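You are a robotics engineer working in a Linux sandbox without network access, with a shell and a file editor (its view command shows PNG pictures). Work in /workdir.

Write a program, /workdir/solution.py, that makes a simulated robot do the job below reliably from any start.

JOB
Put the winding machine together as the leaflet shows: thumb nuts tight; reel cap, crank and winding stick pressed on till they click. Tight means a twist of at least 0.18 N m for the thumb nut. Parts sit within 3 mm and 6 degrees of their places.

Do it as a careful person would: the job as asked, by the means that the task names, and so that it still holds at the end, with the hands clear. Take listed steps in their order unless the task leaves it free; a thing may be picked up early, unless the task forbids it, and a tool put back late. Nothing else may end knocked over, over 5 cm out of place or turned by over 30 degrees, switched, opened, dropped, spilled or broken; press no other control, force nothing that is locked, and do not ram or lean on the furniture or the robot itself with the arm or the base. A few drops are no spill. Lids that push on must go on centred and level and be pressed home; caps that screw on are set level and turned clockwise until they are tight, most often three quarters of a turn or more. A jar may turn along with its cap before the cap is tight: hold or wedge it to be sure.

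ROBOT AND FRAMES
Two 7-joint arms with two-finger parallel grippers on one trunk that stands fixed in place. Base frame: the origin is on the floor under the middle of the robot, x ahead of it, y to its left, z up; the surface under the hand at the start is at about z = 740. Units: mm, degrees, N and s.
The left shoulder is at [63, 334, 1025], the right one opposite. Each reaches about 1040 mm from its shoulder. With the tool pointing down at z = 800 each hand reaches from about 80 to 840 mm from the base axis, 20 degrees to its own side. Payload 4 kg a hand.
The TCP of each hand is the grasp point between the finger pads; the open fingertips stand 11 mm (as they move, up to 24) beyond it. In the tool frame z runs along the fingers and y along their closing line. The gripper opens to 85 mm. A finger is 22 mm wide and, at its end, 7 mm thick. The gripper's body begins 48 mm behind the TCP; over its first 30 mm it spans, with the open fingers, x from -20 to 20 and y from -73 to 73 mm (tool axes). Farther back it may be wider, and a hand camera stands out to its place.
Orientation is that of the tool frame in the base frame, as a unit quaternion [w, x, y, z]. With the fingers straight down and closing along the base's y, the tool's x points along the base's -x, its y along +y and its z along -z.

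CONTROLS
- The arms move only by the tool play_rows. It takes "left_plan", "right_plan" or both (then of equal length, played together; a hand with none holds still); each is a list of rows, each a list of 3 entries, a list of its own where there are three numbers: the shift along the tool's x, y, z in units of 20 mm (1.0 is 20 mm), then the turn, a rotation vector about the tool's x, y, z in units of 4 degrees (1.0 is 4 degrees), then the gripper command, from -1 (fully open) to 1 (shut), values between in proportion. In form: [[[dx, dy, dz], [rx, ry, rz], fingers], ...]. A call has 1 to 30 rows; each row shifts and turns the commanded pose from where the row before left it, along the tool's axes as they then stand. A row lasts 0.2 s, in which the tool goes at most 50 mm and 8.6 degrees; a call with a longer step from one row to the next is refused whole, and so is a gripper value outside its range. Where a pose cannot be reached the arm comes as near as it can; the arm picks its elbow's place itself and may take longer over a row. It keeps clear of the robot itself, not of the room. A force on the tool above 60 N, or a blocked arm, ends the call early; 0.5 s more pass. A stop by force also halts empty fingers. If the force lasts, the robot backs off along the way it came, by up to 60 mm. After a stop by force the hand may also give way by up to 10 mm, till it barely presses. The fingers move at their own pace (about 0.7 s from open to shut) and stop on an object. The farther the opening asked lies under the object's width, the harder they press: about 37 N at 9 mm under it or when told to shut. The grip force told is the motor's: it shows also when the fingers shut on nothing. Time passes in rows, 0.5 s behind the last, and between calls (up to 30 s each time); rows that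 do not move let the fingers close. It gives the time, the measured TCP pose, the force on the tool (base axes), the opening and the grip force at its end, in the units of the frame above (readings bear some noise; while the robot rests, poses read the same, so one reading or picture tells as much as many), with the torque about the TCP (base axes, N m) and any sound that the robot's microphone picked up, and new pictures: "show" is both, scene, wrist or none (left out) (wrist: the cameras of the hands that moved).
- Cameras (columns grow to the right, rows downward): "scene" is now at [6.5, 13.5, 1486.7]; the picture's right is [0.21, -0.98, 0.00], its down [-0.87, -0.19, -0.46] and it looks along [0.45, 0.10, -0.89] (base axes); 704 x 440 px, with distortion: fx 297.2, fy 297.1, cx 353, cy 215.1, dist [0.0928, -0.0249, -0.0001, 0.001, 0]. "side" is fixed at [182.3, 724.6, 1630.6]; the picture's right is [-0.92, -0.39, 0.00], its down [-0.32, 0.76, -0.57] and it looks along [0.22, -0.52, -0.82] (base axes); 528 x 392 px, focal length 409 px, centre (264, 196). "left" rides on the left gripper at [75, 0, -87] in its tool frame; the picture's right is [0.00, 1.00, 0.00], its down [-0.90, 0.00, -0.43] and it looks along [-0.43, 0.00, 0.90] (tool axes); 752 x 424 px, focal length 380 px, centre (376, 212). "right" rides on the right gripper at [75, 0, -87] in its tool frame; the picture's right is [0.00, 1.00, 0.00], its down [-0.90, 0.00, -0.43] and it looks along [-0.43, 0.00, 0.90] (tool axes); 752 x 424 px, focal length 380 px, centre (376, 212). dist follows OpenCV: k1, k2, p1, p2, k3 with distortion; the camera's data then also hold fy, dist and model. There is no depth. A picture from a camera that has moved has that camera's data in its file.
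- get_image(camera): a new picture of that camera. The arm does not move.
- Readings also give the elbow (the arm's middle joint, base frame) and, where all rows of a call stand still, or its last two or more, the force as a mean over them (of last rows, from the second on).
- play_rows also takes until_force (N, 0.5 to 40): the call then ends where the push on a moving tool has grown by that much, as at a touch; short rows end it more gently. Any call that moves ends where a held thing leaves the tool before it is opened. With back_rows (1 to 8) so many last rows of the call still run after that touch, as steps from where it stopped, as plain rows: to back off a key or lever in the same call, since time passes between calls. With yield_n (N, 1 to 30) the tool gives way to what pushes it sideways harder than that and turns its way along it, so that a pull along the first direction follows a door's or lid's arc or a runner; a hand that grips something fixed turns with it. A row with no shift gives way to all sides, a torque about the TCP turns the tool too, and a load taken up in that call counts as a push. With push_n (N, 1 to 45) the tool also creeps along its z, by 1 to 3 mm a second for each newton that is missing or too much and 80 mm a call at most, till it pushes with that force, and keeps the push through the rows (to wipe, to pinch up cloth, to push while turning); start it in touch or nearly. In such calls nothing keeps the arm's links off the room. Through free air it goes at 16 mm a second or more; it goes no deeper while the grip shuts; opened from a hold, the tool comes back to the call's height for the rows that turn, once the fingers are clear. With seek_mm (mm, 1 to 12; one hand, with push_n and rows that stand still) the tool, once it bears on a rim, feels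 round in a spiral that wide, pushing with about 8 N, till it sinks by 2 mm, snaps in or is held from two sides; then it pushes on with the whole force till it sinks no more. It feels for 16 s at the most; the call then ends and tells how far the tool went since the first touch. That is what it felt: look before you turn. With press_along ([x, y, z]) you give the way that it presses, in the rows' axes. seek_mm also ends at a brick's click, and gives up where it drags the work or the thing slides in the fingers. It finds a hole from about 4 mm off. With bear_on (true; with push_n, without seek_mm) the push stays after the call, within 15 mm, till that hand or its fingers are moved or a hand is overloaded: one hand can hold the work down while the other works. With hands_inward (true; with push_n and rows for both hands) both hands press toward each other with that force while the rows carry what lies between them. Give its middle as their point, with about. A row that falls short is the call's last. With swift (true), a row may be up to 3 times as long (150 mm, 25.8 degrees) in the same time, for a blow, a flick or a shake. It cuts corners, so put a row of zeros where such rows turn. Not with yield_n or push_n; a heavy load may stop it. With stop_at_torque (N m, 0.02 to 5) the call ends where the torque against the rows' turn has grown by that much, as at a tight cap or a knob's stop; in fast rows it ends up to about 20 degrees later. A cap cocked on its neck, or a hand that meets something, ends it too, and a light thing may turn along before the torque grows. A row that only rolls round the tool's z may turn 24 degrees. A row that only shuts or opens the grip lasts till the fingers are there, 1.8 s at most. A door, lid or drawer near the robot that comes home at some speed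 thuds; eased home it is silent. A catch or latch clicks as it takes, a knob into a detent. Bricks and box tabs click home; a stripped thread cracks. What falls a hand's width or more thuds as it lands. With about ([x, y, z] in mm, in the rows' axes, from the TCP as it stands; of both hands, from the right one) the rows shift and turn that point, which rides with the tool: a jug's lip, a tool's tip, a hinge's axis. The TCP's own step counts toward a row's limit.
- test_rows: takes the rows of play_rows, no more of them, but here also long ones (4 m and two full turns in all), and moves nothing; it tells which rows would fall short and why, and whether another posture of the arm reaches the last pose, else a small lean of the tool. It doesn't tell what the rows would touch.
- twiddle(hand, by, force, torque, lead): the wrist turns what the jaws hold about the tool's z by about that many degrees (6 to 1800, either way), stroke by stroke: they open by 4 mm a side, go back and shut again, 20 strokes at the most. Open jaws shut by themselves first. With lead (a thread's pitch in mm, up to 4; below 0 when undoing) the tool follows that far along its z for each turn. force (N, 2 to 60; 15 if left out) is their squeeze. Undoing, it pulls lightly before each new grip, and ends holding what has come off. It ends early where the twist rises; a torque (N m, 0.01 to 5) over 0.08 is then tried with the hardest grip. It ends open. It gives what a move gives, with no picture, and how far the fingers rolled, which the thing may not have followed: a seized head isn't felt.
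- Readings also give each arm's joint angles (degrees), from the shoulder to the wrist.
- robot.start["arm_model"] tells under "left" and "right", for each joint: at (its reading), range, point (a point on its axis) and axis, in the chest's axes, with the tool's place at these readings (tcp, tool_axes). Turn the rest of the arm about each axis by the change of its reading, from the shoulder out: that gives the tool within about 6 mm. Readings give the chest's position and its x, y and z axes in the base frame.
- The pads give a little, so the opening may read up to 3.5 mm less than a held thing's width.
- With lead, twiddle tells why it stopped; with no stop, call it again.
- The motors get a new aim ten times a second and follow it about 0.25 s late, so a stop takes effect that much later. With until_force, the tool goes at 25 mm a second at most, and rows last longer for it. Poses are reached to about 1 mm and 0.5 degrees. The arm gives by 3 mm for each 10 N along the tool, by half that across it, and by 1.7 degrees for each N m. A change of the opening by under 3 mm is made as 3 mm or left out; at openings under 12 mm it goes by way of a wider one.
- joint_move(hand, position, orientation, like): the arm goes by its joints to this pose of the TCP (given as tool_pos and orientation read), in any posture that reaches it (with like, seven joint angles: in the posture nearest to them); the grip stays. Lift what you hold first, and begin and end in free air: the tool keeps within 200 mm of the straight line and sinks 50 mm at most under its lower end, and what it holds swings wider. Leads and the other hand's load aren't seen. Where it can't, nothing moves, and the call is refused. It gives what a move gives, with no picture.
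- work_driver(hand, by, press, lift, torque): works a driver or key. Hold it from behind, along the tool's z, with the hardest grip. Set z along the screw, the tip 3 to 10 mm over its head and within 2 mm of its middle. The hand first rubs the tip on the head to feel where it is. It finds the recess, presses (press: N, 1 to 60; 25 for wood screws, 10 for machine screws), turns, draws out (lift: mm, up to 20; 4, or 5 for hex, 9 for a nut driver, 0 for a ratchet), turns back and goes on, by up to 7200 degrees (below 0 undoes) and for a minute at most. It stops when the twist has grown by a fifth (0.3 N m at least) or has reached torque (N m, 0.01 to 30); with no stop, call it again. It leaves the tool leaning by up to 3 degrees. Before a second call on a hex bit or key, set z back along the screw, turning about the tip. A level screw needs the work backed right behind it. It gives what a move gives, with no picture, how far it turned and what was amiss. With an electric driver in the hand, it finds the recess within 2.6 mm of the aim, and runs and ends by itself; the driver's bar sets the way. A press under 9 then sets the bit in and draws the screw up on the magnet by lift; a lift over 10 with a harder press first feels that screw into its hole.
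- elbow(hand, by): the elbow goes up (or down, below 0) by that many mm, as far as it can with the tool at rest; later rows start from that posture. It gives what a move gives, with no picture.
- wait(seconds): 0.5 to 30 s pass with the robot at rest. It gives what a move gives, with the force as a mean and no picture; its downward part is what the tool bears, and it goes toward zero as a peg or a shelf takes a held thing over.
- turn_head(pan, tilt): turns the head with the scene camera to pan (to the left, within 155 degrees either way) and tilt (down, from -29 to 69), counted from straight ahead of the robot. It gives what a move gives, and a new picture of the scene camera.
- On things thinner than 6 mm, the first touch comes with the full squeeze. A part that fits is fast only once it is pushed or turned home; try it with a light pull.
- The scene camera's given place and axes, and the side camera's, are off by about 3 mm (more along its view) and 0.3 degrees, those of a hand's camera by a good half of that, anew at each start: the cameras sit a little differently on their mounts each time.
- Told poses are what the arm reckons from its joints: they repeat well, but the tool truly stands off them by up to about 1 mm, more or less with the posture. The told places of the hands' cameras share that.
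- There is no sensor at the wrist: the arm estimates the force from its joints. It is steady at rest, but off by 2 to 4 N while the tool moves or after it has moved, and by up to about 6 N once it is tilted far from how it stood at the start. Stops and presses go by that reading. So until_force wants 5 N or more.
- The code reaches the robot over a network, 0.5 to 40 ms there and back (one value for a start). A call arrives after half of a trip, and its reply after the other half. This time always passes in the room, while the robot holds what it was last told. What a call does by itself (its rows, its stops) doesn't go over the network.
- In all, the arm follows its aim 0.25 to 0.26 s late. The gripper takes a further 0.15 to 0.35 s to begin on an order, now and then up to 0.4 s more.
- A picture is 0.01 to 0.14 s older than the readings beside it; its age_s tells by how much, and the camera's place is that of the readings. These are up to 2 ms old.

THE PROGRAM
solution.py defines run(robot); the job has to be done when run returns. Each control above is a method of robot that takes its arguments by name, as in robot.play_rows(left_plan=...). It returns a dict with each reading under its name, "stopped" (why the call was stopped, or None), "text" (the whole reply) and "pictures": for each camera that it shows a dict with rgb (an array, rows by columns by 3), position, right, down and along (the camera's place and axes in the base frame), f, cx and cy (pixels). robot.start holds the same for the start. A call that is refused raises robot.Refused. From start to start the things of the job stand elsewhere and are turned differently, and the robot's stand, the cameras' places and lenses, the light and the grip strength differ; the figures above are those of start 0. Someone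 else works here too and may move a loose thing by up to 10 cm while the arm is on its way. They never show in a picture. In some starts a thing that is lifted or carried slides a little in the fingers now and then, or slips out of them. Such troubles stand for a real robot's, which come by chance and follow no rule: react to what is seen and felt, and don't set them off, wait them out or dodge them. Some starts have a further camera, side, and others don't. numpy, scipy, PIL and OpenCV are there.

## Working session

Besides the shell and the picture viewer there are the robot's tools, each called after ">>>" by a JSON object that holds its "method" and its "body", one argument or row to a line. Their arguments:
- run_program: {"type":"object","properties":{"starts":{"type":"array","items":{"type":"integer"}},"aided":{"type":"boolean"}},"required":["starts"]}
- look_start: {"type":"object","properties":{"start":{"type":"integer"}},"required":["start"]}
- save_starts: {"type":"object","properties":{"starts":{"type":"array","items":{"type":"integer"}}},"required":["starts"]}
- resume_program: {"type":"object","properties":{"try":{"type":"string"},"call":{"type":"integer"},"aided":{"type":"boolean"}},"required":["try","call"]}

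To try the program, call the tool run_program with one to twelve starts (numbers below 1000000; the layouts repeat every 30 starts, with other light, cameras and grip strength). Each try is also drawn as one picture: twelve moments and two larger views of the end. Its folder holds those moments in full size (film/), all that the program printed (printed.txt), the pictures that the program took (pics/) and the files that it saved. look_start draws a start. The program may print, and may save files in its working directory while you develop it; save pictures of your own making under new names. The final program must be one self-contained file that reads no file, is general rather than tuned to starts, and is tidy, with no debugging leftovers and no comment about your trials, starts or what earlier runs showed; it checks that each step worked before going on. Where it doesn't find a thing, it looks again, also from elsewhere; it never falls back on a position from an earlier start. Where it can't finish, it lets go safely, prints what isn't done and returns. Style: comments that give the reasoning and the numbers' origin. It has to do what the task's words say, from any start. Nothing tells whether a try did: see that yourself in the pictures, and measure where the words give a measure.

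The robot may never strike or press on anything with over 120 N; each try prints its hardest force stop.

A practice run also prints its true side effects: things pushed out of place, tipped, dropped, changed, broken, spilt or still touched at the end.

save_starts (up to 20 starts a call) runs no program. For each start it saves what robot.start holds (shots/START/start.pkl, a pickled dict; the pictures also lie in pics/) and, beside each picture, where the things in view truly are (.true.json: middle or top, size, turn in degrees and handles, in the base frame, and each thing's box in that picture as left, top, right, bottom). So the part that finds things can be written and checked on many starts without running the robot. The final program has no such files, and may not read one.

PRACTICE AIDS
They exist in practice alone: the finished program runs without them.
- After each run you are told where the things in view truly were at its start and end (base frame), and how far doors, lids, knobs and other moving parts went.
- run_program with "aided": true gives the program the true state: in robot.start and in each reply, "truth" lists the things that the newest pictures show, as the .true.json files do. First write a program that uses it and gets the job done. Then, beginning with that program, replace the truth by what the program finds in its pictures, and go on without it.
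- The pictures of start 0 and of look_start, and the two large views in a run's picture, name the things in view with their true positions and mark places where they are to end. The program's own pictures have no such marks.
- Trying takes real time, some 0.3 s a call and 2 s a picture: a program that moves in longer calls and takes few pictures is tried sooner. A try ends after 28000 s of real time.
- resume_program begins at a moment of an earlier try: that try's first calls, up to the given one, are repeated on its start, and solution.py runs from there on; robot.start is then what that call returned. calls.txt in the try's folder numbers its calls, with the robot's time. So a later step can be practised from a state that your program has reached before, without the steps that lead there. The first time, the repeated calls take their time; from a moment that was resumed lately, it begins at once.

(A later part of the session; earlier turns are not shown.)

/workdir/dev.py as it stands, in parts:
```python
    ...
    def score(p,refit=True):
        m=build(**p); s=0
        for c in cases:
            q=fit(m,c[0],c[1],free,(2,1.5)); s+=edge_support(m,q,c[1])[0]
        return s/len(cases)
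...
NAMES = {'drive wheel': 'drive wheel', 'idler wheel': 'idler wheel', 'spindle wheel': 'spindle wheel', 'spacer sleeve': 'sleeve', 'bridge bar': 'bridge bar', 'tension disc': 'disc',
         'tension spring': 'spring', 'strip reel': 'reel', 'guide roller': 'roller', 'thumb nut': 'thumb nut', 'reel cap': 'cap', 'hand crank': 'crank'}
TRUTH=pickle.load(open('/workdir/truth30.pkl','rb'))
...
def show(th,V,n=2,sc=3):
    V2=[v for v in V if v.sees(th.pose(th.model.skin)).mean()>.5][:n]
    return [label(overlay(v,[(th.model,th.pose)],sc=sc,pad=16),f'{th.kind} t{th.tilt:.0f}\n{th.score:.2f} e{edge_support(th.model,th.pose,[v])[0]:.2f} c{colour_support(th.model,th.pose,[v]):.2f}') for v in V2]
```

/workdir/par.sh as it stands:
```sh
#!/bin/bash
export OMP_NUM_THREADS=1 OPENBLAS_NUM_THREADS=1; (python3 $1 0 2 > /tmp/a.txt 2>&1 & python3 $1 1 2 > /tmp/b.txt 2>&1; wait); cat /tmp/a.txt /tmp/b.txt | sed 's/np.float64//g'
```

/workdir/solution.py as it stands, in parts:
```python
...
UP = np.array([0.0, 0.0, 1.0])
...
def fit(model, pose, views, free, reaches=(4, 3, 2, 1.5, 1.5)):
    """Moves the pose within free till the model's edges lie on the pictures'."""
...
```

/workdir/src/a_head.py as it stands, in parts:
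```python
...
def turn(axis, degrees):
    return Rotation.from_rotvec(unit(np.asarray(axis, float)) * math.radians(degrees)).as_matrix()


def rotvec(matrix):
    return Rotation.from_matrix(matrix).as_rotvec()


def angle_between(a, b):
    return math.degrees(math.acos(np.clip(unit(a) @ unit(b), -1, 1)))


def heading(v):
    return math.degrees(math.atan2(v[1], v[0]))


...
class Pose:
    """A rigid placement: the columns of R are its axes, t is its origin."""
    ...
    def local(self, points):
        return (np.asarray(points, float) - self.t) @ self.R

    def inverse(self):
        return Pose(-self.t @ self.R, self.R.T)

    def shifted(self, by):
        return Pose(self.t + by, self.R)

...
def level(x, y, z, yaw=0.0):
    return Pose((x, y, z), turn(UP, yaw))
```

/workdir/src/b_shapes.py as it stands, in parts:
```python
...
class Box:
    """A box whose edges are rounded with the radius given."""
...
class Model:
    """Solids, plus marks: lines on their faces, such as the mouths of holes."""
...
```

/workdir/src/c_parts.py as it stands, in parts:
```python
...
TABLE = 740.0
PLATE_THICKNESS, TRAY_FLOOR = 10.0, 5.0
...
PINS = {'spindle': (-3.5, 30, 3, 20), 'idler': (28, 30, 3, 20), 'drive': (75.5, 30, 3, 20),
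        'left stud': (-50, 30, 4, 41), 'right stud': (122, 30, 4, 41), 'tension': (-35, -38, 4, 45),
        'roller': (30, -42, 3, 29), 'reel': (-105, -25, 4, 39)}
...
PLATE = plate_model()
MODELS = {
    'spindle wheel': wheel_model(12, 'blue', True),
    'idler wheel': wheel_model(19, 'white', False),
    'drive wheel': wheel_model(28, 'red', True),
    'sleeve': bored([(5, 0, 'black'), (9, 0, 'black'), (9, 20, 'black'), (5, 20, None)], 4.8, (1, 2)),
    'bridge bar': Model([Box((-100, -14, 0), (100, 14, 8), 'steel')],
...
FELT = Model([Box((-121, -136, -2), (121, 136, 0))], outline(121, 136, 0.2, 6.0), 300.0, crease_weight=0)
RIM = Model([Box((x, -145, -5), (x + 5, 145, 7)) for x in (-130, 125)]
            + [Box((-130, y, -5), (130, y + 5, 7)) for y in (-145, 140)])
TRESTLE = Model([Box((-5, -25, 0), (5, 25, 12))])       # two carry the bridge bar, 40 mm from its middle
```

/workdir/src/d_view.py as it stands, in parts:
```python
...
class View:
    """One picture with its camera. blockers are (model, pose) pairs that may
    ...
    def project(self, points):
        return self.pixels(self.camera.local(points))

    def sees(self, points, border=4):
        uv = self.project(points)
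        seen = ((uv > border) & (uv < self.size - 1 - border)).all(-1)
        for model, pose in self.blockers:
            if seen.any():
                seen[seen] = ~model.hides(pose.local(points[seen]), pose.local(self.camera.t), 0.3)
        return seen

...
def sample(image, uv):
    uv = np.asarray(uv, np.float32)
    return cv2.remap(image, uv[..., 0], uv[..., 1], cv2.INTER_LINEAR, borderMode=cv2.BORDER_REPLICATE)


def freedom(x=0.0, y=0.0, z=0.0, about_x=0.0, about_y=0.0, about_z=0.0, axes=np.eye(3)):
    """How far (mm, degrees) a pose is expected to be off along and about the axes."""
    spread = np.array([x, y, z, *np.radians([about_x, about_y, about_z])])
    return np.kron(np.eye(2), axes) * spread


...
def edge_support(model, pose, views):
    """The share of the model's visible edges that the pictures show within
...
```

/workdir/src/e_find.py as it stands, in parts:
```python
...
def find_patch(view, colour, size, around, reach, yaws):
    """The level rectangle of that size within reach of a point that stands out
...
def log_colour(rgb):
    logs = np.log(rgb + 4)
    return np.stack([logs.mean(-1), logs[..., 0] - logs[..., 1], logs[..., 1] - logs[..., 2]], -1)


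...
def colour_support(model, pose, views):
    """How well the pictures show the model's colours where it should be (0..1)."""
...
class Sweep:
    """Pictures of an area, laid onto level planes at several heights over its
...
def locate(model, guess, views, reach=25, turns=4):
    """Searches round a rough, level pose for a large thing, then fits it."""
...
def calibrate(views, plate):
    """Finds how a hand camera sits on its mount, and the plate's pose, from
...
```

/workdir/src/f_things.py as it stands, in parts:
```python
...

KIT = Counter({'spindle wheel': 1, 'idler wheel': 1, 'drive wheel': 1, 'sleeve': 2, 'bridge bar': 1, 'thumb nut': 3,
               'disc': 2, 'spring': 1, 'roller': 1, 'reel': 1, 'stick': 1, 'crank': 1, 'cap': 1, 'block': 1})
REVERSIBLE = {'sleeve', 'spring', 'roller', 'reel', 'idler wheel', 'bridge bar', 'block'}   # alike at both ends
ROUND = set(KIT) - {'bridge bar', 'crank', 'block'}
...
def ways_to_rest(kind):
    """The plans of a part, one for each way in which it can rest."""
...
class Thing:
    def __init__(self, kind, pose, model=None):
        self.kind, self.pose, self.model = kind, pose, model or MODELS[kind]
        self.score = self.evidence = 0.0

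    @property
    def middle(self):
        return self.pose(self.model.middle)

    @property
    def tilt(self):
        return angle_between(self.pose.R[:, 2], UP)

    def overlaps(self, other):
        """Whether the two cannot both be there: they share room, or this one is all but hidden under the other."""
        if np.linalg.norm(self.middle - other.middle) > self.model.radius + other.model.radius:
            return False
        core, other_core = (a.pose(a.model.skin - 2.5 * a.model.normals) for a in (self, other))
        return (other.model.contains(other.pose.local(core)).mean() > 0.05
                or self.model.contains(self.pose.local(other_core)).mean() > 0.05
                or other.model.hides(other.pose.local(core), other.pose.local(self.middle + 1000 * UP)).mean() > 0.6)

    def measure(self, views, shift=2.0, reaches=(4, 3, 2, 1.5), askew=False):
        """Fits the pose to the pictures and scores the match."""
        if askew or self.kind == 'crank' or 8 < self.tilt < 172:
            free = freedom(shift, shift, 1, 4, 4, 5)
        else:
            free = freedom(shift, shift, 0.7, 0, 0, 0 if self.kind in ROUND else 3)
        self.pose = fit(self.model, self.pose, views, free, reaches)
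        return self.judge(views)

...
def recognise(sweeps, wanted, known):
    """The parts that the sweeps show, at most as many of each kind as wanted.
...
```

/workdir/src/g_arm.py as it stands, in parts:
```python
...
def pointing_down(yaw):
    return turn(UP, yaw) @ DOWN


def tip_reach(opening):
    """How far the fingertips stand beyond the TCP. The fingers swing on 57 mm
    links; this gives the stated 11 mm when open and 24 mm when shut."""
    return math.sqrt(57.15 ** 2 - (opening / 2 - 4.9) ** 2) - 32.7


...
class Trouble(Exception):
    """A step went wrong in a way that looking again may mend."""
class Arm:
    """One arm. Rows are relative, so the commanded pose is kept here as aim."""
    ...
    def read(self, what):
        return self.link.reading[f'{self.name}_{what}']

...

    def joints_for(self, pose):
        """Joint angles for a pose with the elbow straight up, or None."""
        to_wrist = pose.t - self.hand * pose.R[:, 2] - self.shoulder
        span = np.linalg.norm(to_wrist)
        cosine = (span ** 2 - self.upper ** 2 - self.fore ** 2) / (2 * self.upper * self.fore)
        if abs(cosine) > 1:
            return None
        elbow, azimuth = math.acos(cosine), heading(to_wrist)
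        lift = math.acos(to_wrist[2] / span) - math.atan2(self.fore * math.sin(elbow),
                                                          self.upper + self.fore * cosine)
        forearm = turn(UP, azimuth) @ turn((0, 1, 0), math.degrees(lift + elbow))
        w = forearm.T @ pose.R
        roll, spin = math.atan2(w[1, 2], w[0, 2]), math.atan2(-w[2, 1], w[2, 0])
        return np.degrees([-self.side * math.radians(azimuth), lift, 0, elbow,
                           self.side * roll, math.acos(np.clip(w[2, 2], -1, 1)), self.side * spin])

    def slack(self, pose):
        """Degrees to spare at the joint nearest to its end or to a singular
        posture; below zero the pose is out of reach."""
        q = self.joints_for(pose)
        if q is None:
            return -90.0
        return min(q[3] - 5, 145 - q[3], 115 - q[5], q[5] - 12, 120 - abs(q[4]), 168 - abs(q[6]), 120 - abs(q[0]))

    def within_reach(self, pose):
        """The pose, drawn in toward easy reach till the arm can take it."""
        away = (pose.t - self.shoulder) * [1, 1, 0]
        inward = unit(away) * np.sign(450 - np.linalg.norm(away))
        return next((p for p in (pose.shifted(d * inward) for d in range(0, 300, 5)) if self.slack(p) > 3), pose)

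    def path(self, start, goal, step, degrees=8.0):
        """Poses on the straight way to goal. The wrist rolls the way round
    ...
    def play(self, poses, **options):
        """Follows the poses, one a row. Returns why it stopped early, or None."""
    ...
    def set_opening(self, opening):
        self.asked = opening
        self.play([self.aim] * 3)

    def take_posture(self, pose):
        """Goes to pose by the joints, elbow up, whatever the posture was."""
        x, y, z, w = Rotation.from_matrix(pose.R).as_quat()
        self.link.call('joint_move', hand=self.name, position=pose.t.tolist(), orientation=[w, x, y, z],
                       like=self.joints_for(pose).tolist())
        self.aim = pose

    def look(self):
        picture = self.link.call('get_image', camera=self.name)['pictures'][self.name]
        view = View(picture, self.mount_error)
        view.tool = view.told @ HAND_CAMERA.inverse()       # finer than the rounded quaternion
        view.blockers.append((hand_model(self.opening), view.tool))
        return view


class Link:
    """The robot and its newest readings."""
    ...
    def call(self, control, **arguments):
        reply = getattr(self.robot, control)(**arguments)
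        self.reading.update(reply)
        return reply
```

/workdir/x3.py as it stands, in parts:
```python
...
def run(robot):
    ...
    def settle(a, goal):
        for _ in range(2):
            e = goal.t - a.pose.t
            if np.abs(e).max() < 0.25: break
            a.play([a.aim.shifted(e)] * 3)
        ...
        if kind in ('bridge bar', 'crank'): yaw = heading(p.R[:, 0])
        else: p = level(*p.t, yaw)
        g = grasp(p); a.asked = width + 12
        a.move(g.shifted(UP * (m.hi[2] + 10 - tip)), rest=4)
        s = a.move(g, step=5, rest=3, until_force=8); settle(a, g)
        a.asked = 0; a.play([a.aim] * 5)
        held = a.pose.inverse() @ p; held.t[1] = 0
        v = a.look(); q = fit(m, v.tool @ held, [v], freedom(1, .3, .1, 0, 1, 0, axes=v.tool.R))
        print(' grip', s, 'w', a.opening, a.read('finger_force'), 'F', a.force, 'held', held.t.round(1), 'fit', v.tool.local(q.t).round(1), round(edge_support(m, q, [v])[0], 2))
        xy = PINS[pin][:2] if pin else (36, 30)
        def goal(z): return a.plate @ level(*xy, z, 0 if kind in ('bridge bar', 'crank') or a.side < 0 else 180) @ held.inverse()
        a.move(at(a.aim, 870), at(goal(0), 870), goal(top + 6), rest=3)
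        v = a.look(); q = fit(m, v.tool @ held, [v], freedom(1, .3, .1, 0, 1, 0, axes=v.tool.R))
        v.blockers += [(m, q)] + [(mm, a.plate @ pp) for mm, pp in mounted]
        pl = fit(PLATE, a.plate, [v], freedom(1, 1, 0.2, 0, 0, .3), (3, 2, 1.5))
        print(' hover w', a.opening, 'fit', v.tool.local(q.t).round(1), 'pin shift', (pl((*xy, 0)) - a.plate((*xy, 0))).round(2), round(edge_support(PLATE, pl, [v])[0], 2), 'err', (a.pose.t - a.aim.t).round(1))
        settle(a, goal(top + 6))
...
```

View /tmp/m.png

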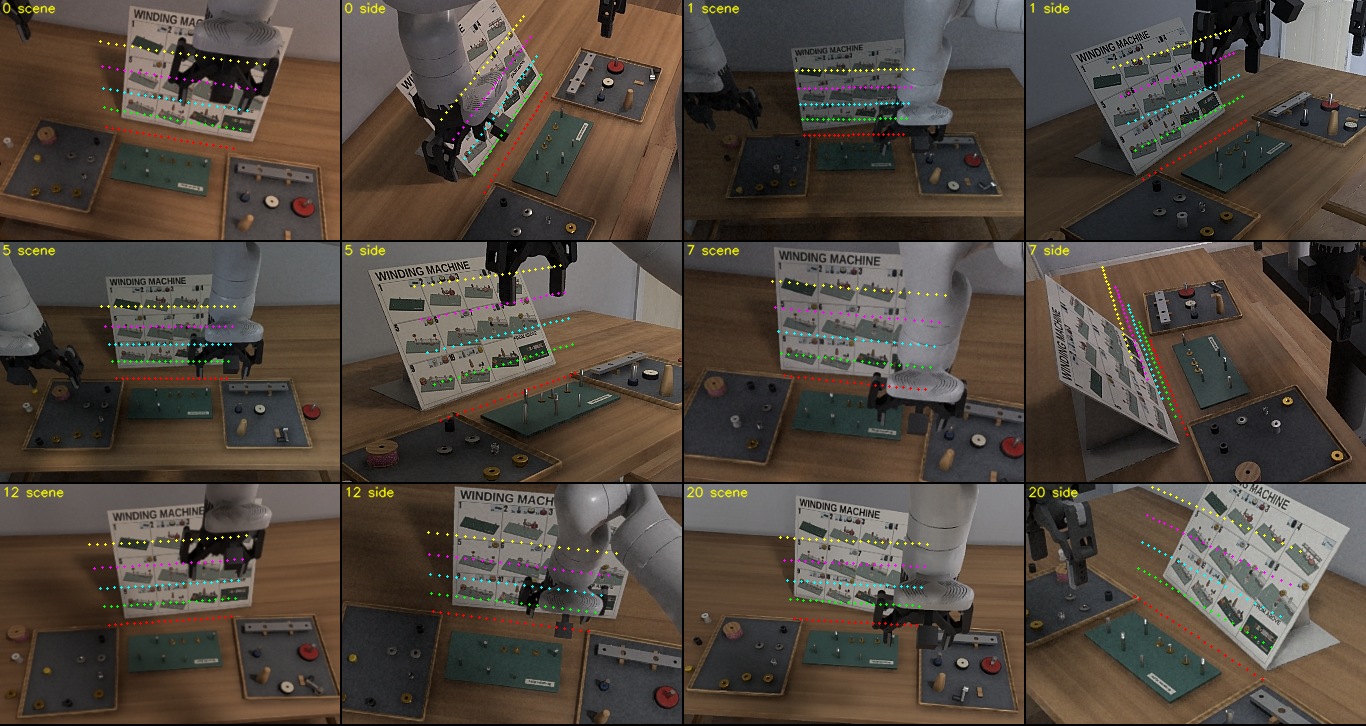

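```bash
cd /workdir && cat > src/i_bench.py <<'E'


# ---------------------------------------------------------------- the table

class GiveUp(Exception):
    """The job cannot be finished."""


class Bench:
    """What has been found on the table, and the arms' ways over it."""

    def __init__(self, link):
        self.link, self.arms = link, [Arm(link, 'left'), Arm(link, 'right')]
        self.trays, self.fixtures, self.loose = [], [], []
        self.mounted = []       # (kind, pose in the plate's frame)
        self.unseen = []        # what the fingers have met where nothing was known to be

    def machine(self, arm):
        return [Thing('plate', arm.plate, PLATE)] + [Thing(kind, arm.plate @ pose) for kind, pose in self.mounted]

    def ground(self, arm, without):
        things = self.machine(arm) + self.fixtures + self.loose + self.unseen + [Thing('leaflet', arm.plate, LEAFLET)]
        return Ground([thing for thing in things + [Thing('felt', tray, FELT) for tray in self.trays]
                       if thing is not without])

    def floor(self, plan):
        """Heights of the table, the trays and the plate at these places."""
        heights = np.full(plan.shape[:-1], TABLE)
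        for pose, half in [(tray, (128, 143)) for tray in self.trays] + [(self.arms[0].plate, PLATE.hi[:2])]:
            heights[(np.abs((plan - pose.t[:2]) @ pose.R[:2, :2]) < half).all(-1)] = pose.t[2]
        return heights

    def nearest_arms(self, point):
        return sorted(self.arms, key=lambda arm: np.linalg.norm(point - arm.shoulder))

    def travel(self, arm, goal):
        """Up, across with the hand upright and 10 mm over everything, and down
        to goal. The other arm makes way first."""
        for other in self.arms:
            if other is not arm and np.linalg.norm(other.aim.t - other.parking.t) > 20:
                self.travel(other, other.parking)
        # The tallest loose part is the stick, and it may have been moved to anywhere.
        ceiling = 10 + max([TABLE + TRAY_FLOOR + MODELS['stick'].hi[2]]
                           + [TABLE + PLATE_THICKNESS + pose.t[2] + MODELS[kind].hi[2] for kind, pose in self.mounted])
        points = hand_points(round(arm.opening), round(max(arm.asked, arm.opening)))
        if arm.load:
            points = np.vstack([points, arm.load.pose(arm.load.model.skin)])
        way = [arm.aim, upright(arm.aim), upright(goal), goal]
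        swept = [pose for a, b in zip(way, way[1:]) for pose in arm.path(a, b, np.inf)] + way[:1]
        height = ceiling - min((points @ pose.R[2]).min() for pose in swept)
        way = [Pose([*pose.t[:2], max(height, pose.t[2])], pose.R) for pose in way]
        if stopped := arm.move(*way, goal):
            log('travel stopped', stopped, arm.pose.t.round(), goal.t.round())  # DEV
            raise Trouble(f'the {arm.name} arm was stopped on its way ({stopped})', arm.pose.t)

    def overviews(self, arm, place):
        """Pictures in which to seek something large: the head's first one, then new ones from elsewhere."""
        yield View(self.link.robot.start['pictures']['scene'])
        for yaw in (0, 90):
            self.travel(arm, arm.within_reach(Pose([*place[:2], 1080], pointing_down(yaw * arm.side))))
            yield arm.look()
        self.travel(arm, arm.parking)
        yield View(self.link.call('turn_head', pan=heading(place), tilt=55)['pictures']['scene'])

    def find_plate(self, arm):
        """Finds the plate, which lies crosswise ahead, and calibrates the arm's camera on it."""
        ahead = np.array([560, 0, TABLE + PLATE_THICKNESS])
        for overview in self.overviews(arm, ahead):
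            rough, _ = find_patch(overview, greenness, (280, 130), ahead, 350, range(-120, -59, 3))
            views = []
            for yaw in (200, 110, 20):
                R = pointing_down(yaw * arm.side)
                self.travel(arm, arm.within_reach(Pose(rough.t + 115 * UP + 10 * R[:, 0], R)))
                views.append(arm.look())
            mount_error, plate, support = calibrate(views, rough)
            log('plate', arm.name, mount_error.t.round(1), plate.t.round(1), round(heading(plate.R[:, 0]), 2), round(support, 2))  # DEV
            if support > 0.6:
                arm.mount_error, arm.plate = mount_error, plate
                return
        raise GiveUp('the base plate was not found')

    def find_tray(self, arm):
        """Finds the tray on the arm's side of the plate. Gives a sweep of it and of the table beside it."""
        beside = arm.plate((-310 * arm.side, -10, TRAY_FLOOR - PLATE_THICKNESS))
        for overview in self.overviews(arm, beside):
            rough, _ = find_patch(overview, greyness, (240, 266), beside, 90, range(-114, -65, 2))
            area = rough @ level(-30 * arm.side, 0, 0)
            views = self.photograph(arm, area)
            tray = locate(FELT, rough, views)
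            log('tray', arm.name, tray.t.round(1), round(edge_support(FELT, tray, views)[0], 2))  # DEV
            if edge_support(FELT, tray, views)[0] > 0.4:
                felt = tray([(x, y, 0) for x in range(-110, 111, 11) for y in range(-120, 121, 12)])
                colours = np.vstack([sample(view.rgb, view.project(felt)[None])[0][view.sees(felt)] for view in views])
                arm.grey = np.median(log_colour(colours), 0)
                for view in views:
                    view.grey = arm.grey
                self.trays.append(tray)
                self.fixtures.append(Thing('tray', tray, RIM))
                return self.sweep(arm, area, views)
        raise GiveUp(f'the {arm.name} tray was not found')

    def photograph(self, arm, area):
        """Five overlapping pictures along the x of an area, from the robot's middle outward."""
        views, arm.asked = [], 85
        for outward in range(-130, 191, 80):
            R = pointing_down(heading(area.R[:, 0]) + 90 + 90 * arm.side)
            self.travel(arm, arm.within_reach(Pose(area((-arm.side * outward, 0, 150)), R)))
            views.append(arm.look())
        return views

    def sweep(self, arm, area, views):
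        """What at least two of those pictures show."""
        for view in views:
            view.blockers += [(thing.model, thing.pose) for thing in self.machine(arm)[1:]]
        corners = area([(-arm.side * outward, y, 0) for outward in (-180, 240) for y in (-170, 200)])
        return Sweep(views, corners.min(0), corners.max(0), self.floor)

    def take_stock(self, arm, sweeps):
        """Seeks in the sweeps the parts that are unaccounted for."""
        missing = KIT - Counter([thing.kind for thing in self.loose] + [kind for kind, _ in self.mounted])
        for thing in recognise(sweeps, missing, self.machine(arm) + self.fixtures + self.loose):
            self.loose.append(self.grounded(thing))
            log('found', thing.kind, thing.middle.round(), round(thing.tilt), round(thing.score, 2), quiet=len(missing) > 8)  # DEV
            on_trestles = thing.kind == 'bridge bar' and thing.pose.t[2] > TABLE + TRAY_FLOOR + 9
            if on_trestles and all(other.kind != 'trestle' for other in self.fixtures):
                self.fixtures += [Thing('trestle', thing.pose @ level(x, 0, -TRESTLE.hi[2]), TRESTLE) for x in (-40, 40)]

    def grounded(self, thing):
        """Sets a part that is seen standing at about floor height exactly on the floor, which is known better."""
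        gap = thing.pose.t[2] - self.floor(thing.pose.t[None, :2])[0]
        if thing.tilt < 4 and abs(gap) < 2:
            thing.pose = thing.pose.shifted(-gap * UP)
        return thing

    def get_bearings(self):
        sweeps = []
        for arm in self.arms:       # elbows up, from whatever posture they were left in
            arm.take_posture(Pose((380, 380 * arm.side, 1080), pointing_down(90 * arm.side)))
        for arm in self.arms:
            arm.parking = arm.aim
        for arm in self.arms:
            self.find_plate(arm)
            sweeps.append(self.find_tray(arm))
        self.take_stock(self.arms[0], sweeps)

    def survey(self, place):
        """Looks the table over round a place, forgets what is no longer there and seeks what is missing."""
        arm = self.nearest_arms(place)[0]
        u, v, _ = arm.plate.local(place)
        area = arm.plate @ level(u, np.clip(v, -90, 30), 0)     # clear of the leaflet, and over the table
        sweep = self.sweep(arm, area, self.photograph(arm, area))
        self.loose = [thing for thing in self.loose if sum(view.sees(thing.middle[None])[0] for view in sweep.views) < 3
                      or self.grounded(thing.measure(sweep.views)).score > 0.45]
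        self.take_stock(arm, [sweep])

    def find(self, kind):
        """The loose parts of a kind. If none is known, the table is searched, then searched from other places."""
        plate = self.arms[0].plate
        places = [plate((u, v, 0)) for v, us in ((-40, (-320, 0, 320)), (30, (-160, 160, -480, 480)), (-90, (-250, 0, 250)))
                  for u in us]
        while not (things := [thing for thing in self.loose if thing.kind == kind]):
            if not places:
                raise GiveUp(f'no {kind} was found')
            self.survey(places.pop(0))
        return things

    def resting_places(self, ground, kind, standing):
        """Free poses in which to set a part down for a while, standing or lying."""
        model, plate = MODELS[kind], self.arms[0].plate
        if kind == 'crank' and standing:
            # It tips over on a flat floor, so its arm is laid on a tray's rim, which is 1 mm too high for it.
            poses = [tray @ level(0, 0, 0, yaw) @ Pose((inside - 33, along, 0.2), turn((0, 1, 0), -1.4))
                     for tray in self.trays for yaw, inside in ((0, 125), (90, 140), (180, 125), (270, 140))
                     for along in range(-90, 91, 30)]
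        else:
            # On the table before the plate, where both arms reach. A lying part points
            # sideways, since that is how a hand can lean to stand it up.
            spots = [plate((u, v, -PLATE_THICKNESS)) for u in range(-90, 91, 45) for v in (-115, -145)]
            spots = [spot for spot in spots if all(np.linalg.norm(spot - arm.shoulder) < 750 for arm in self.arms)]
            stances = [plan.stance for plan in ways_to_rest(kind) if 20 < angle_between(plan.stance.R[:, 2], UP) < 160]
            turned = ([level(0, 0, 0, yaw) for yaw in range(0, 360, 15)] if standing else
                      [level(0, 0, 0, yaw - heading(stance.R[:, 2])) @ stance for stance in stances for yaw in SIDEWAYS])
            poses = [pose.shifted(spot) for spot in spots for pose in turned]
        return [pose for pose in poses if ground.room(pose.shifted(2.5 * UP), model.skin) == 5]


SIDEWAYS = (-90, 90)
E
cat > src/j_job.py <<'E'


# ---------------------------------------------------------------- the job

def on_pin(kind, pin, height):
    return f'{kind} on the {pin} pin', kind, level(*PINS[pin][:2], height)


# The leaflet's steps, with each part's seat in the plate's frame. The heights
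# add up from the washers (3 mm) and the parts' own sizes.
STEPS = [on_pin('spindle wheel', 'spindle', 3), on_pin('idler wheel', 'idler', 3), on_pin('drive wheel', 'drive', 3),
         on_pin('sleeve', 'left stud', 0), on_pin('sleeve', 'right stud', 0),
         ('bridge bar over the studs', 'bridge bar', level(36, 30, 20)),
         on_pin('thumb nut', 'left stud', 28), on_pin('thumb nut', 'right stud', 28),
         on_pin('disc', 'tension', 0), on_pin('disc', 'tension', 8), on_pin('spring', 'tension', 16),
         on_pin('thumb nut', 'tension', 32), on_pin('roller', 'roller', 0), on_pin('reel', 'reel', 0),
         on_pin('cap', 'reel', 26), on_pin('crank', 'drive', 36), on_pin('stick', 'spindle', 34)]
PRESSED = ('cap', 'crank', 'stick')
PITCH, THREAD = 1.25, 7.5       # mm: a nut is set on six turns above its seat
TWIST = 0.27                    # N m: half as much again as the job asks
TOUCH = 8                       # N: well over the error of the force reading
LEANS = (35, -35, 55, -55, 90, -90, 125, -125, 145, -145)


class Job:
    def __init__(self, robot):
        self.link = Link(robot)
        self.bench = Bench(self.link)

    def next_move(self, kind, seat):
        """The move that brings a part to its seat, and True; or else one that
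        prepares for that, and False: standing it up, handing it on to the other
        arm, or laying it where there is room to stand it up."""
        bench = self.bench
        things = sorted(bench.find(kind), key=lambda thing: (not thing.standing, -thing.score))
        options = [(arm, bench.ground(arm, thing), thing) for thing in things for arm in bench.nearest_arms(thing.middle)]

        def best_of(goals, leans):
            moves = []
            for arm, ground, thing in options:
                if move := best_move(arm, ground, thing, goals(arm, ground, thing), leans):
                    moves.append(move)
                    if move.room >= 4:
                        break
            return max(moves, key=lambda move: move.room, default=None)

        if direct := best_of(lambda arm, _, thing: alike(kind, arm.plate @ seat, 5) * thing.standing, (0,)):
            return direct, True
        standing = best_of(lambda _, ground, thing: bench.resting_places(ground, kind, True), (0,) + LEANS)
        if standing and standing.room >= 3:
            return standing, False
        lying = best_of(lambda _, ground, thing: bench.resting_places(ground, kind, False), LEANS)
        if lying or standing:
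            return max(filter(None, (standing, lying)), key=lambda move: move.room), False
        raise Trouble(f'there is no room to take hold of the {kind}', things[0].middle)

    def take(self, move):
        """Looks at the part from straight above and from where the hand will go down, then grips it."""
        bench, arm, thing, hold = self.bench, move.arm, move.thing, move.hold
        hand, before = move.start @ hold.hand, thing.pose
        lift = (top_of(thing) + 10 - hand(hold.points)[:, 2].min()) * UP
        arm.asked = hold.width + GAPE
        R = upright(hand).R
        bench.travel(arm, arm.within_reach(Pose(thing.middle + 115 * UP - 55 * R[:, 0], R)))
        views = [arm.look()]
        bench.travel(arm, hand.shifted(lift))
        views.append(arm.look())
        for view in views:
            view.blockers += [(other.model, other.pose) for other in bench.loose + bench.machine(arm)[1:]
                              if other is not thing and np.linalg.norm(other.middle - thing.middle) < 120]
        bench.grounded(thing.measure(views, 3, (8, 5, 3, 2, 1.5)))
        change = thing.pose @ before.inverse()
        start = change @ move.start
        log(' see', thing.score.round(2) if thing.score else 0, [round(edge_support(thing.model, thing.pose, [v])[0], 2) for v in views], (start.t - move.start.t).round(1), np.degrees(rotvec(change.R)).round(1))  # DEV
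        if thing.score < 0.4 or edge_support(thing.model, thing.pose, views[1:])[0] < 0.4:
            bench.loose.remove(thing)
            raise Trouble(f'the {thing.kind} is not where it was seen', thing.middle)
        if np.linalg.norm((start @ hold.hand).t - hand.t) > 3 or np.linalg.norm(rotvec(change.R)) > math.radians(6):
            raise Trouble(f'the {thing.kind} lies a little otherwise than it was seen')

        hand = start @ hold.hand
        arm.settle(hand.shifted(lift))
        stopped = arm.move(arm.aim.shifted(-lift), step=4, until_force=TOUCH)
        if stopped and arm.pose.t[2] > hand.t[2] + 1.5:
            log(' blocked', (arm.pose.t - hand.t).round(1), arm.force)  # DEV
            bench.unseen += [Thing('unseen', arm.pose @ Pose((0, side * (arm.asked / 2 + 4), tip_reach(arm.asked))), TOUCHED)
                             for side in (-1, 1)]
            arm.move(hand.shifted(lift), step=15)
            raise Trouble(f'the fingers met something on their way to the {thing.kind}', thing.middle)
        if np.linalg.norm(arm.pose.t - hand.t) > 0.8:
            arm.settle(hand)
        held = arm.pose.inverse() @ start
        held.t[1] = hold.hand.inverse().t[1]        # the fingers centre it
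        arm.set_opening(0)
        log(' grip', arm.opening, arm.force, (held.t - hold.hand.inverse().t).round(1))  # DEV
        bench.loose.remove(thing)
        if not hold.width - 4 < arm.opening < hold.width + 2:
            self.let_go(arm, hold.width, lift[2])
            raise Trouble(f'the fingers did not close properly on the {thing.kind}', thing.middle)
        arm.load = Load(thing.kind, held, hold)
        self.probe(arm, arm.look(), 'gripped')  # DEV
        arm.move(arm.aim.shifted(lift), step=10)
        self.check_grip(arm)

    def check_grip(self, arm):
        if arm.opening < arm.load.hold.width - 5:
            kind, arm.load = arm.load.kind, None
            log(' LOST', arm.pose.t.round(), short(self.link))  # DEV
            raise Trouble(f'the {kind} slipped out of the fingers', arm.pose.t)

    def let_go(self, arm, width, rise):
        arm.set_opening(width + GAPE)
        arm.load = None
        arm.move(arm.aim.shifted(rise * UP), step=15)

    def hover(self, arm, goal):
        """Carries the part to 6 mm over whatever lies under its goal, and finds
        how it now sits in the fingers. Gives its height over goal and the picture."""
        load = arm.load
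        skin = goal(load.model.skin)
        height = 6 + max(0, (self.bench.ground(arm, None).heights(skin, 2) - skin[:, 2]).max())
        self.bench.travel(arm, (goal @ load.pose.inverse()).shifted(height * UP))
        self.check_grip(arm)
        view = arm.look()
        self.probe(arm, view, 'hover')  # DEV
        load.find_in(view)
        view.blockers.append((load.model, view.tool @ load.pose))
        return height, view

    def lower(self, arm, goal, height):
        """Lowers the part from that height to goal, till it bears on something."""
        arm.settle((goal @ arm.load.pose.inverse()).shifted(height * UP))
        arm.move(arm.aim.shifted(-(height + 2.5) * UP), step=2.5, until_force=TOUCH)
        log(' down', goal.local((arm.pose @ arm.load.pose).t).round(1), arm.force, short(self.link))  # DEV
        self.check_grip(arm)

    def set_down(self, arm, goal):
        load = arm.load
        self.lower(arm, goal, self.hover(arm, goal)[0])
        thing = Thing(load.kind, goal)
        self.let_go(arm, load.hold.width, top_of(thing) + 10 - arm.pose(load.hold.points)[:, 2].min())
        self.bench.loose.append(thing)

    def mount(self, arm, goal):
        """Puts the held part on its pin and makes it fast there."""
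        bench, load = self.bench, arm.load
        seat = arm.plate.inverse() @ goal
        for attempt in range(2):
            height, view = self.hover(arm, goal)
            # The arm's error changes with its posture, so the plate is measured again from here.
            view.blockers += [(thing.model, thing.pose) for thing in bench.machine(arm)[1:]]
            plate = fit(PLATE, arm.plate, [view], freedom(1, 1, 0.2, 0, 0, 0.3), (3, 2, 1.5))
            log(' plate', ((plate @ seat).t - goal.t).round(1), round(edge_support(PLATE, plate, [view])[0], 2))  # DEV
            goal = plate @ seat
            self.lower(arm, goal, height)
            expected = THREAD if load.kind == 'thumb nut' else 6 if load.kind in PRESSED else 0
            if arm.load_height(goal) > expected + 2.5:
                arm.play([arm.aim] * 3, push_n=10, seek_mm=3)
                log(' seek', goal.local((arm.pose @ load.pose).t).round(1), arm.force, short(self.link))  # DEV
                self.check_grip(arm)
            if arm.load_height(goal) < expected + 2.5:
                break
            arm.move(arm.aim.shifted((height - arm.load_height(goal)) * UP), step=10)
        else:
            raise Trouble(f'the {load.kind} did not go on')
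        if load.kind == 'thumb nut':
            self.tighten(arm, goal)
        elif load.kind in PRESSED:
            self.press(arm, goal)
        thing = Thing(load.kind, goal)
        self.let_go(arm, load.hold.width, max(height, load.model.hi[2]) + 10 + goal.t[2] - arm.pose(load.hold.points)[:, 2].min())
        view = arm.look()
        view.blockers += [(other.model, other.pose) for other in bench.machine(arm)[1:]]
        seen = fit(load.model, goal, [view], freedom(0.4, 0.4, 3, 0, 0, 0 if load.kind in ROUND else 3), (6, 4, 2, 1.5))
        log(' seen', goal.local(seen.t).round(1), round(edge_support(load.model, seen, [view])[0], 2), round(colour_support(load.model, seen, [view]), 2))  # DEV
        bench.mounted.append((load.kind, seat))

    def tighten(self, arm, seat):
        """Spins the nut down in long strokes with a light grip, then has the wrist feel for the twist."""
        load = arm.load
        hand = holds(load.kind, 0)[0][0].hand
        height = arm.load_height(seat)
        for stroke in range(9):
            arm.set_opening(load.hold.width + GAPE)
            if height < 1.6:
                break
            arm.roll(-arm.roll_room(-1))
            arm.settle(Pose((seat @ hand).t + height * UP, upright(arm.aim).R))
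            arm.set_opening(load.hold.width - 3)
            f0, g0 = arm.force, arm.read('finger_force')  # DEV
            stopped = arm.roll(min(arm.roll_room(1), (height - 0.8) / PITCH * 360), push_n=5, stop_at_torque=0.2)
            height = arm.pose.t[2] - (seat @ hand).t[2]
            log('  stroke', (arm.pose.t - (seat @ hand).t).round(1), g0, f0, arm.force, arm.read('torque'), stopped and stopped[:90], self.link.reading['t'])  # DEV
            if stopped:
                arm.set_opening(load.hold.width + GAPE)
                break
        arm.roll(-arm.roll_room(-1) + 60)
        arm.settle(Pose((seat @ hand).t + height * UP, upright(arm.aim).R))
        for _ in range(4):
            stopped = self.link.call('twiddle', hand=arm.name, by=900, force=15, torque=TWIST, lead=PITCH)['stopped']
            arm.aim = arm.pose
            log('  twiddle', (arm.pose.t - (seat @ hand).t).round(1), arm.opening, short(self.link), self.link.reading['t'])  # DEV
            if stopped:
                break

    def press(self, arm, seat):
        for force in (20, 45):
            reply_text = arm.play([arm.aim] * 8, push_n=force), self.link.reading['text']
            log('  press', force, seat.local((arm.pose @ arm.load.pose).t).round(1), arm.force, short(self.link))  # DEV
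            if 'click' in reply_text[1]:
                return

    def put_aside(self, arm):
        """Frees the hand by setting its part down, in the way that it is held."""
        load, ground = arm.load, self.bench.ground(arm, None)
        places = [pose for standing in (True, False) for pose in self.bench.resting_places(ground, load.kind, standing)]
        _, _, goal = roomiest(ground, load.hold, reachable(arm, places, load.hold.hand))
        if goal is None:
            raise GiveUp(f'there is no room to set the {load.kind} down')
        self.set_down(arm, goal)

    def do_step(self, kind, seat):
        self.bench.unseen, doubtful = [], []
        for _ in range(10):
            try:
                for arm in self.bench.arms:
                    if arm.load:
                        self.check_grip(arm)
                        self.put_aside(arm)
                if doubtful:
                    self.bench.survey(doubtful[-1])
                    doubtful = []
                move, direct = self.next_move(kind, seat)
                log('>', kind, move.arm.name, 'direct' if direct else 'prepare', 'room', move.room, 'tilt', round(move.thing.tilt), 'hand', move.hold.hand.t.round(1), round(angle_between(move.hold.hand.R[:, 2], -UP)), 't', self.link.reading['t'])  # DEV
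                self.take(move)
                if direct:
                    return self.mount(move.arm, move.goal)
                self.set_down(move.arm, move.goal)
            except Trouble as trouble:
                print(f'Trying again: {trouble}.')
                if trouble.where is not None:
                    doubtful.append(trouble.where)
        raise GiveUp(f'the {kind} could not be fitted')

    def probe(self, arm, view, when):  # DEV
        load = arm.load  # DEV
        q = fit(load.model, view.tool @ load.pose, [view], freedom(1, 0.2, 1, 0.3, 1.5, 0 if load.kind in ROUND else 1, axes=view.tool.R))  # DEV
        d = view.tool.inverse() @ q  # DEV
        log('  ' + when, arm.opening, (d.t - load.pose.t).round(1), np.degrees(rotvec(d.R @ load.pose.R.T)).round(1), round(edge_support(load.model, q, [view])[0], 2))  # DEV


def run(robot):
    job, done = Job(robot), 0
    try:
        job.bench.get_bearings()
        for _, kind, seat in STEPS:
            job.do_step(kind, seat)
            done += 1
    except (GiveUp, Trouble, robot.Refused) as reason:
        print(f'Stopped: {reason}. Not done: ' + '; '.join(name for name, _, _ in STEPS[done:]) + '.')
    for arm in job.bench.arms[::-1]:
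        job.bench.travel(arm, arm.parking)
    log('END', done, job.link.reading['t'])  # DEV
E
cat > src/k_dev.py <<'E'
import time  # DEV
LOG = []  # DEV
def log(*a, quiet=False):  # DEV
    line = ' '.join(str(x) for x in a).replace('np.float64', '')  # DEV
    with open('log.txt', 'a') as f: f.write(f'{CALLS[0]:4d} {line}\n')  # DEV
    if a[0] in ('END',): print(line, 'wall', round(time.time() - T0))  # DEV
T0 = time.time(); CALLS = [0]  # DEV
def short(L):  # DEV
    t = L.reading['text']  # DEV
    return ' | '.join(l[:110] for l in t.split('\n') if not l.startswith(('left_', 'right_', 't:', 'chest', 'head', 'truth', 'left joints', 'right joints')))[:300]  # DEV
E
python3 - <<'E'
p='/workdir/src/g_arm.py'; s=open(p).read()
s=s.replace('''def tip_reach''','''def upright(tool):
    """The tool's pose with its tilt taken out."""
    axis = np.cross(tool.R[:, 2], -UP)
    if np.linalg.norm(axis) < 1e-9:
        return tool
    return Pose(tool.t, turn(axis, angle_between(tool.R[:, 2], -UP)) @ tool.R)


def tip_reach''')
s=s.replace('''        self.parking = Pose((350, 450 * self.side, 980), pointing_down(90 * self.side))
''','''        self.load = None
        self.parking = Pose((380, 400 * self.side, 1050), pointing_down(90 * self.side))
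''')
s=s.replace('''    def joints_for''','''    def load_height(self, goal):
        """How far the held part is above a pose."""
        return (self.pose @ self.load.pose).t[2] - goal.t[2]

    def joints_for''')
s=s.replace('''        self.reading.update(reply)
''','''        self.reading.update(reply)
        CALLS[0] += 1  # DEV
        if any(k not in self.robot.start for k in reply): log('   keys', control, {k: str(v)[:80] for k, v in reply.items() if k not in self.robot.start and 'allow' not in k}) if any(k not in self.robot.start and 'allow' not in k for k in reply) else None  # DEV
''')
open(p,'w').write(s)
p='/workdir/src/i_bench.py'; s=open(p).read()
s=s.replace('''            arm.take_posture(Pose((380, 380 * arm.side, 1080), pointing_down(90 * arm.side)))
        for arm in self.arms:
            arm.parking = arm.aim
''','''            arm.take_posture(arm.parking)
''')
open(p,'w').write(s)
p='/workdir/src/g_arm.py'; s=open(p).read()
s=s.replace("Pose((380, 400 * self.side, 1050)","Pose((380, 380 * self.side, 1080)")
open(p,'w').write(s)
p='/workdir/src/f_things.py'; s=open(p).read()
s=s.replace('''    def overlaps''','''    @property
    def standing(self):
        return self.tilt < 20 or (self.kind in REVERSIBLE and self.tilt > 160)

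    def overlaps''')
open(p,'w').write(s)
p='/workdir/src/c_parts.py'; s=open(p).read()
s+='''TOUCHED = Model([Box((-11, -4, 0), (11, 4, 2))])        # whatever a fingertip has come down on
'''
open(p,'w').write(s)
p='/workdir/src/h_plan.py'; s=open(p).read()
s=s.replace('''def alike(''','''class Load(Thing):
    """A part in a hand. Its pose is in the tool's frame."""

    def __init__(self, kind, pose, hold):
        super().__init__(kind, pose)
        self.hold = hold

    def find_in(self, view):
        """The part may have slid down or swung about the line of closing."""
        free = freedom(0.7, 0.1, 0.7, 0.2, 1, 0 if self.kind in ROUND else 1, axes=view.tool.R)
        tries = [fit(self.model, (view.tool @ self.pose).shifted(-slide * UP), [view], free) for slide in (0, 2, 4, 7)]
        supports = [edge_support(self.model, pose, [view])[0] for pose in tries]
        best = int(np.argmax(np.array(supports) - [0, 0.05, 0.07, 0.09]))
        log('   slides', np.round(supports, 2), (view.tool.local(tries[best].t) - self.pose.t).round(1))  # DEV
        if supports[best] > 0.4:
            self.pose = view.tool.inverse() @ tries[best]


def alike(''')
s=s.replace('''    if kind in ROUND:       # lying, one of them has its x straight up
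        return [p @ level(0, 0, 0, heading(p.R[2]) * (abs(p.R[2, 2]) < 0.999) + yaw)
                for p in poses for yaw in range(0, 360, step)]
    return poses''','''    if kind in ROUND:       # lying, one of them has its x straight up
        return [p @ level(0, 0, 0, heading(p.R[2]) * (abs(p.R[2, 2]) < 0.999) + yaw)
                for p in poses for yaw in range(0, 360, step)]
    return poses''')
open(p,'w').write(s)
E
cat > t_plan.py <<'E'
# offline: plan every step for the 30 layouts from the truth (trays from the scene picture)
from dev import *
log=lambda *a,**k:None
import dev; dev.log=log
class R: pass
def bench_for(s):
    r=R(); r.start=pickle.load(open(f'shots/{s}/start.pkl','rb')); job=Job(r); b=job.bench
    sc=View(r.start['pictures']['scene']); plate,_=find_patch(sc,greenness,(280,130),(560,0,750),350,range(-120,-59,3))
    for a in b.arms:
        a.plate=plate; tray,_=find_patch(sc,greyness,(240,266),plate((-310*a.side,-10,-5)),90,range(-114,-65,2)); b.trays.append(tray); b.fixtures.append(Thing('tray',tray,RIM))
    for t in TRUTH[s]:
        k=NAMES[t['name']]; m=MODELS[k]; z=t['foot_top_z'][0]
        if t['tilt']<20:
            p=level(*t['centre'][:2],z,t['yaw'])
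            if k=='crank': p=p@level(-17,0,0)
        else: p=level(*t['centre'][:2],z,t['yaw'])@ways_to_rest(k)[-1].stance
        b.loose.append(Thing(k,p))
    return job
if __name__=='__main__':
  for s in range(int(sys.argv[1]),30,int(sys.argv[2])):
    t0=time.time(); job=bench_for(s); b=job.bench; o=[]
    for _,kind,seat in STEPS:
        if not any(t.kind==kind for t in b.loose): b.mounted.append((kind,seat)); continue
        for n in range(4):
            try: m,d=job.next_move(kind,seat)
            except Trouble as e: o.append(f'{kind[:6]}:NONE'); b.loose.remove([t for t in b.loose if t.kind==kind][0]); break
            b.loose.remove(m.thing)
            sl=min(m.arm.slack(m.goal@m.hold.hand),m.arm.slack(m.start@m.hold.hand))
            if not d or m.room<4 or sl<10 or s==0: o.append(f"{kind[:6]}:{m.arm.name[0]}{'D' if d else 'P'}r{m.room}l{angle_between(m.hold.hand.R[:,2],-UP):.0f}s{sl:.0f}"+(f'z{m.hold.hand((0,0,tip_reach(m.hold.width)))[[0,2]].round(1)}' if s==0 else ''))
            if d: break
            b.loose.append(Thing(kind,m.goal))
        b.mounted.append((kind,seat))
    print(s,f'{time.time()-t0:.0f}s',' '.join(o),flush=True)
E
time ./par.sh t_plan.py
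```

```text
0 5s spindl:rDr5l0s18z[ 0.  18.5] idler :rDr5l0s13z[0.  2.5] drive :rDr5l0s15z[ 0.  18.5] sleeve:lDr5l0s14z[0.  3.5] sleeve:lDr5l0s24z[0.  3.5] bridge:rDr5l0s25z[ 0.  -0.5] thumb :lDr5l0s1z[0.  4.5] thumb :lDr5l0s2z[0.  4.5] disc:lDr5l0s16z[0.  1.5] disc:lDr5l0s16z[0.  1.5] spring:lDr4l0s9z[0.  2.5] thumb :lPr5l35s29z[-4.8  7.9] thumb :lDr5l0s8z[0.  4.5] roller:lDr5l0s21z[0.  1.5] reel:lDr5l0s18z[0.  1.5] cap:lDr5l0s13z[0.  3.5] crank:NONE
2 4s thumb :lDr5l0s10 thumb :lDr5l0s9 thumb :lDr5l0s10 crank:rPr5l90s17 crank:lPr5l55s21 crank:rDr4l0s6
4 4s thumb :lDr5l0s6 roller:lDr5l0s6 crank:rPr5l90s7 crank:lPr5l55s9 crank:rDr4l0s9
6 4s idler :rDr5l0s6 thumb :lDr5l0s6 thumb :lDr5l0s10 crank:rPr5l90s2 crank:lPr5l55s3 crank:lDr4l0s1
8 6s idler :rDr5l0s5 thumb :lDr5l0s9 thumb :lDr5l0s8 roller:lPr5l55s13 crank:rPr5l90s18 crank:lPr5l55s20 crank:rDr5l0s7
10 4s crank:rPr5l90s14 crank:lPr5l55s30
12 5s idler :rPr5l35s29 sleeve:lDr5l0s0 thumb :lDr5l0s5 thumb :lDr5l0s7 crank:rPr5l90s5 crank:lPr5l55s12 crank:lDr5l0s1
14 5s sleeve:lPr5l0s29 crank:rPr5l90s32 crank:rPr5l55s16 crank:rPr5l35s35
16 4s sleeve:lDr5l0s9 thumb :lDr5l0s7 thumb :lDr5l0s10 crank:rDr4l0s9
18 5s sleeve:lPr5l0s35 crank:rPr5l90s27 crank:lPr5l55s25
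20 4s idler :rPr5l0s33 bridge:rPr5l0s48 crank:rPr5l90s19 crank:lPr5l55s34
22 4s crank:rPr5l90s17 crank:lPr5l55s30
24 4s idler :rDr5l0s10
26 4s crank:rPr5l90s21 crank:lPr5l55s30
28 4s thumb :lDr5l0s6 thumb :lDr5l0s9 crank:rPr5l90s7 crank:lPr5l55s22
1 9s sleeve:lPr5l0s37 sleeve:lPr5l0s33 sleeve:lPr5l0s37 sleeve:lPr5l0s41 thumb :lPr5l0s25 thumb :lPr5l0s28 thumb :lPr5l0s30 thumb :lPr5l0s37 crank:rPr5l90s26 crank:rPr5l90s48 crank:rPr5l90s48 crank:rPr5l90s48
3 6s sleeve:lPr5l0s35 sleeve:lPr5l35s29 thumb :lPr5l0s29 roller:rPr5l35s18 crank:rPr5l90s32 crank:lPr5l55s36 crank:lPr5l35s51 crank:lPr5l35s51
5 4s crank:rPr5l90s11 crank:lPr5l55s25
7 4s crank:rPr5l90s8 crank:lPr5l55s38
9 4s crank:rPr5l90s14 crank:lPr5l55s9
11 5s sleeve:lPr5l0s36 sleeve:lPr5l0s29 roller:lPr5l0s29 crank:rPr5l90s24 crank:lPr5l55s28
13 4s thumb :lDr5l0s8 thumb :lDr5l0s9 disc:lDr5l0s4 thumb :lDr5l0s9 crank:rDr4l0s6
15 5s sleeve:lPr5l0s26 crank:rPr5l90s21 crank:lPr5l55s29
17 4s thumb :lDr5l0s9 thumb :lDr5l0s9 crank:rPr5l90s11 crank:lPr5l55s35 crank:rDr4l0s8
19 4s idler :rDr5l0s8 thumb :lDr5l0s0 thumb :lDr5l0s2 thumb :lDr5l0s4 roller:lDr5l0s10 crank:rPr5l90s31 crank:lPr5l90s4 crank:rPr5l55s2 crank:rDr4l0s5
21 4s thumb :lDr5l0s8 thumb :lDr5l0s9 cap:lDr5l0s8 crank:rPr5l90s12 crank:lPr5l55s22 crank:lDr4l0s7
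23 5s sleeve:lPr5l0s28
25 4s thumb :lDr5l0s8
27 4s 
29 5s thumb :lDr5l0s8 thumb :lDr5l0s8 cap:lDr5l0s9 crank:rPr5l90s8 crank:lPr5l55s8 crank:rDr5l0s9
real	1m10.423s
user	2m5.910s
sys	0m9.302s
```

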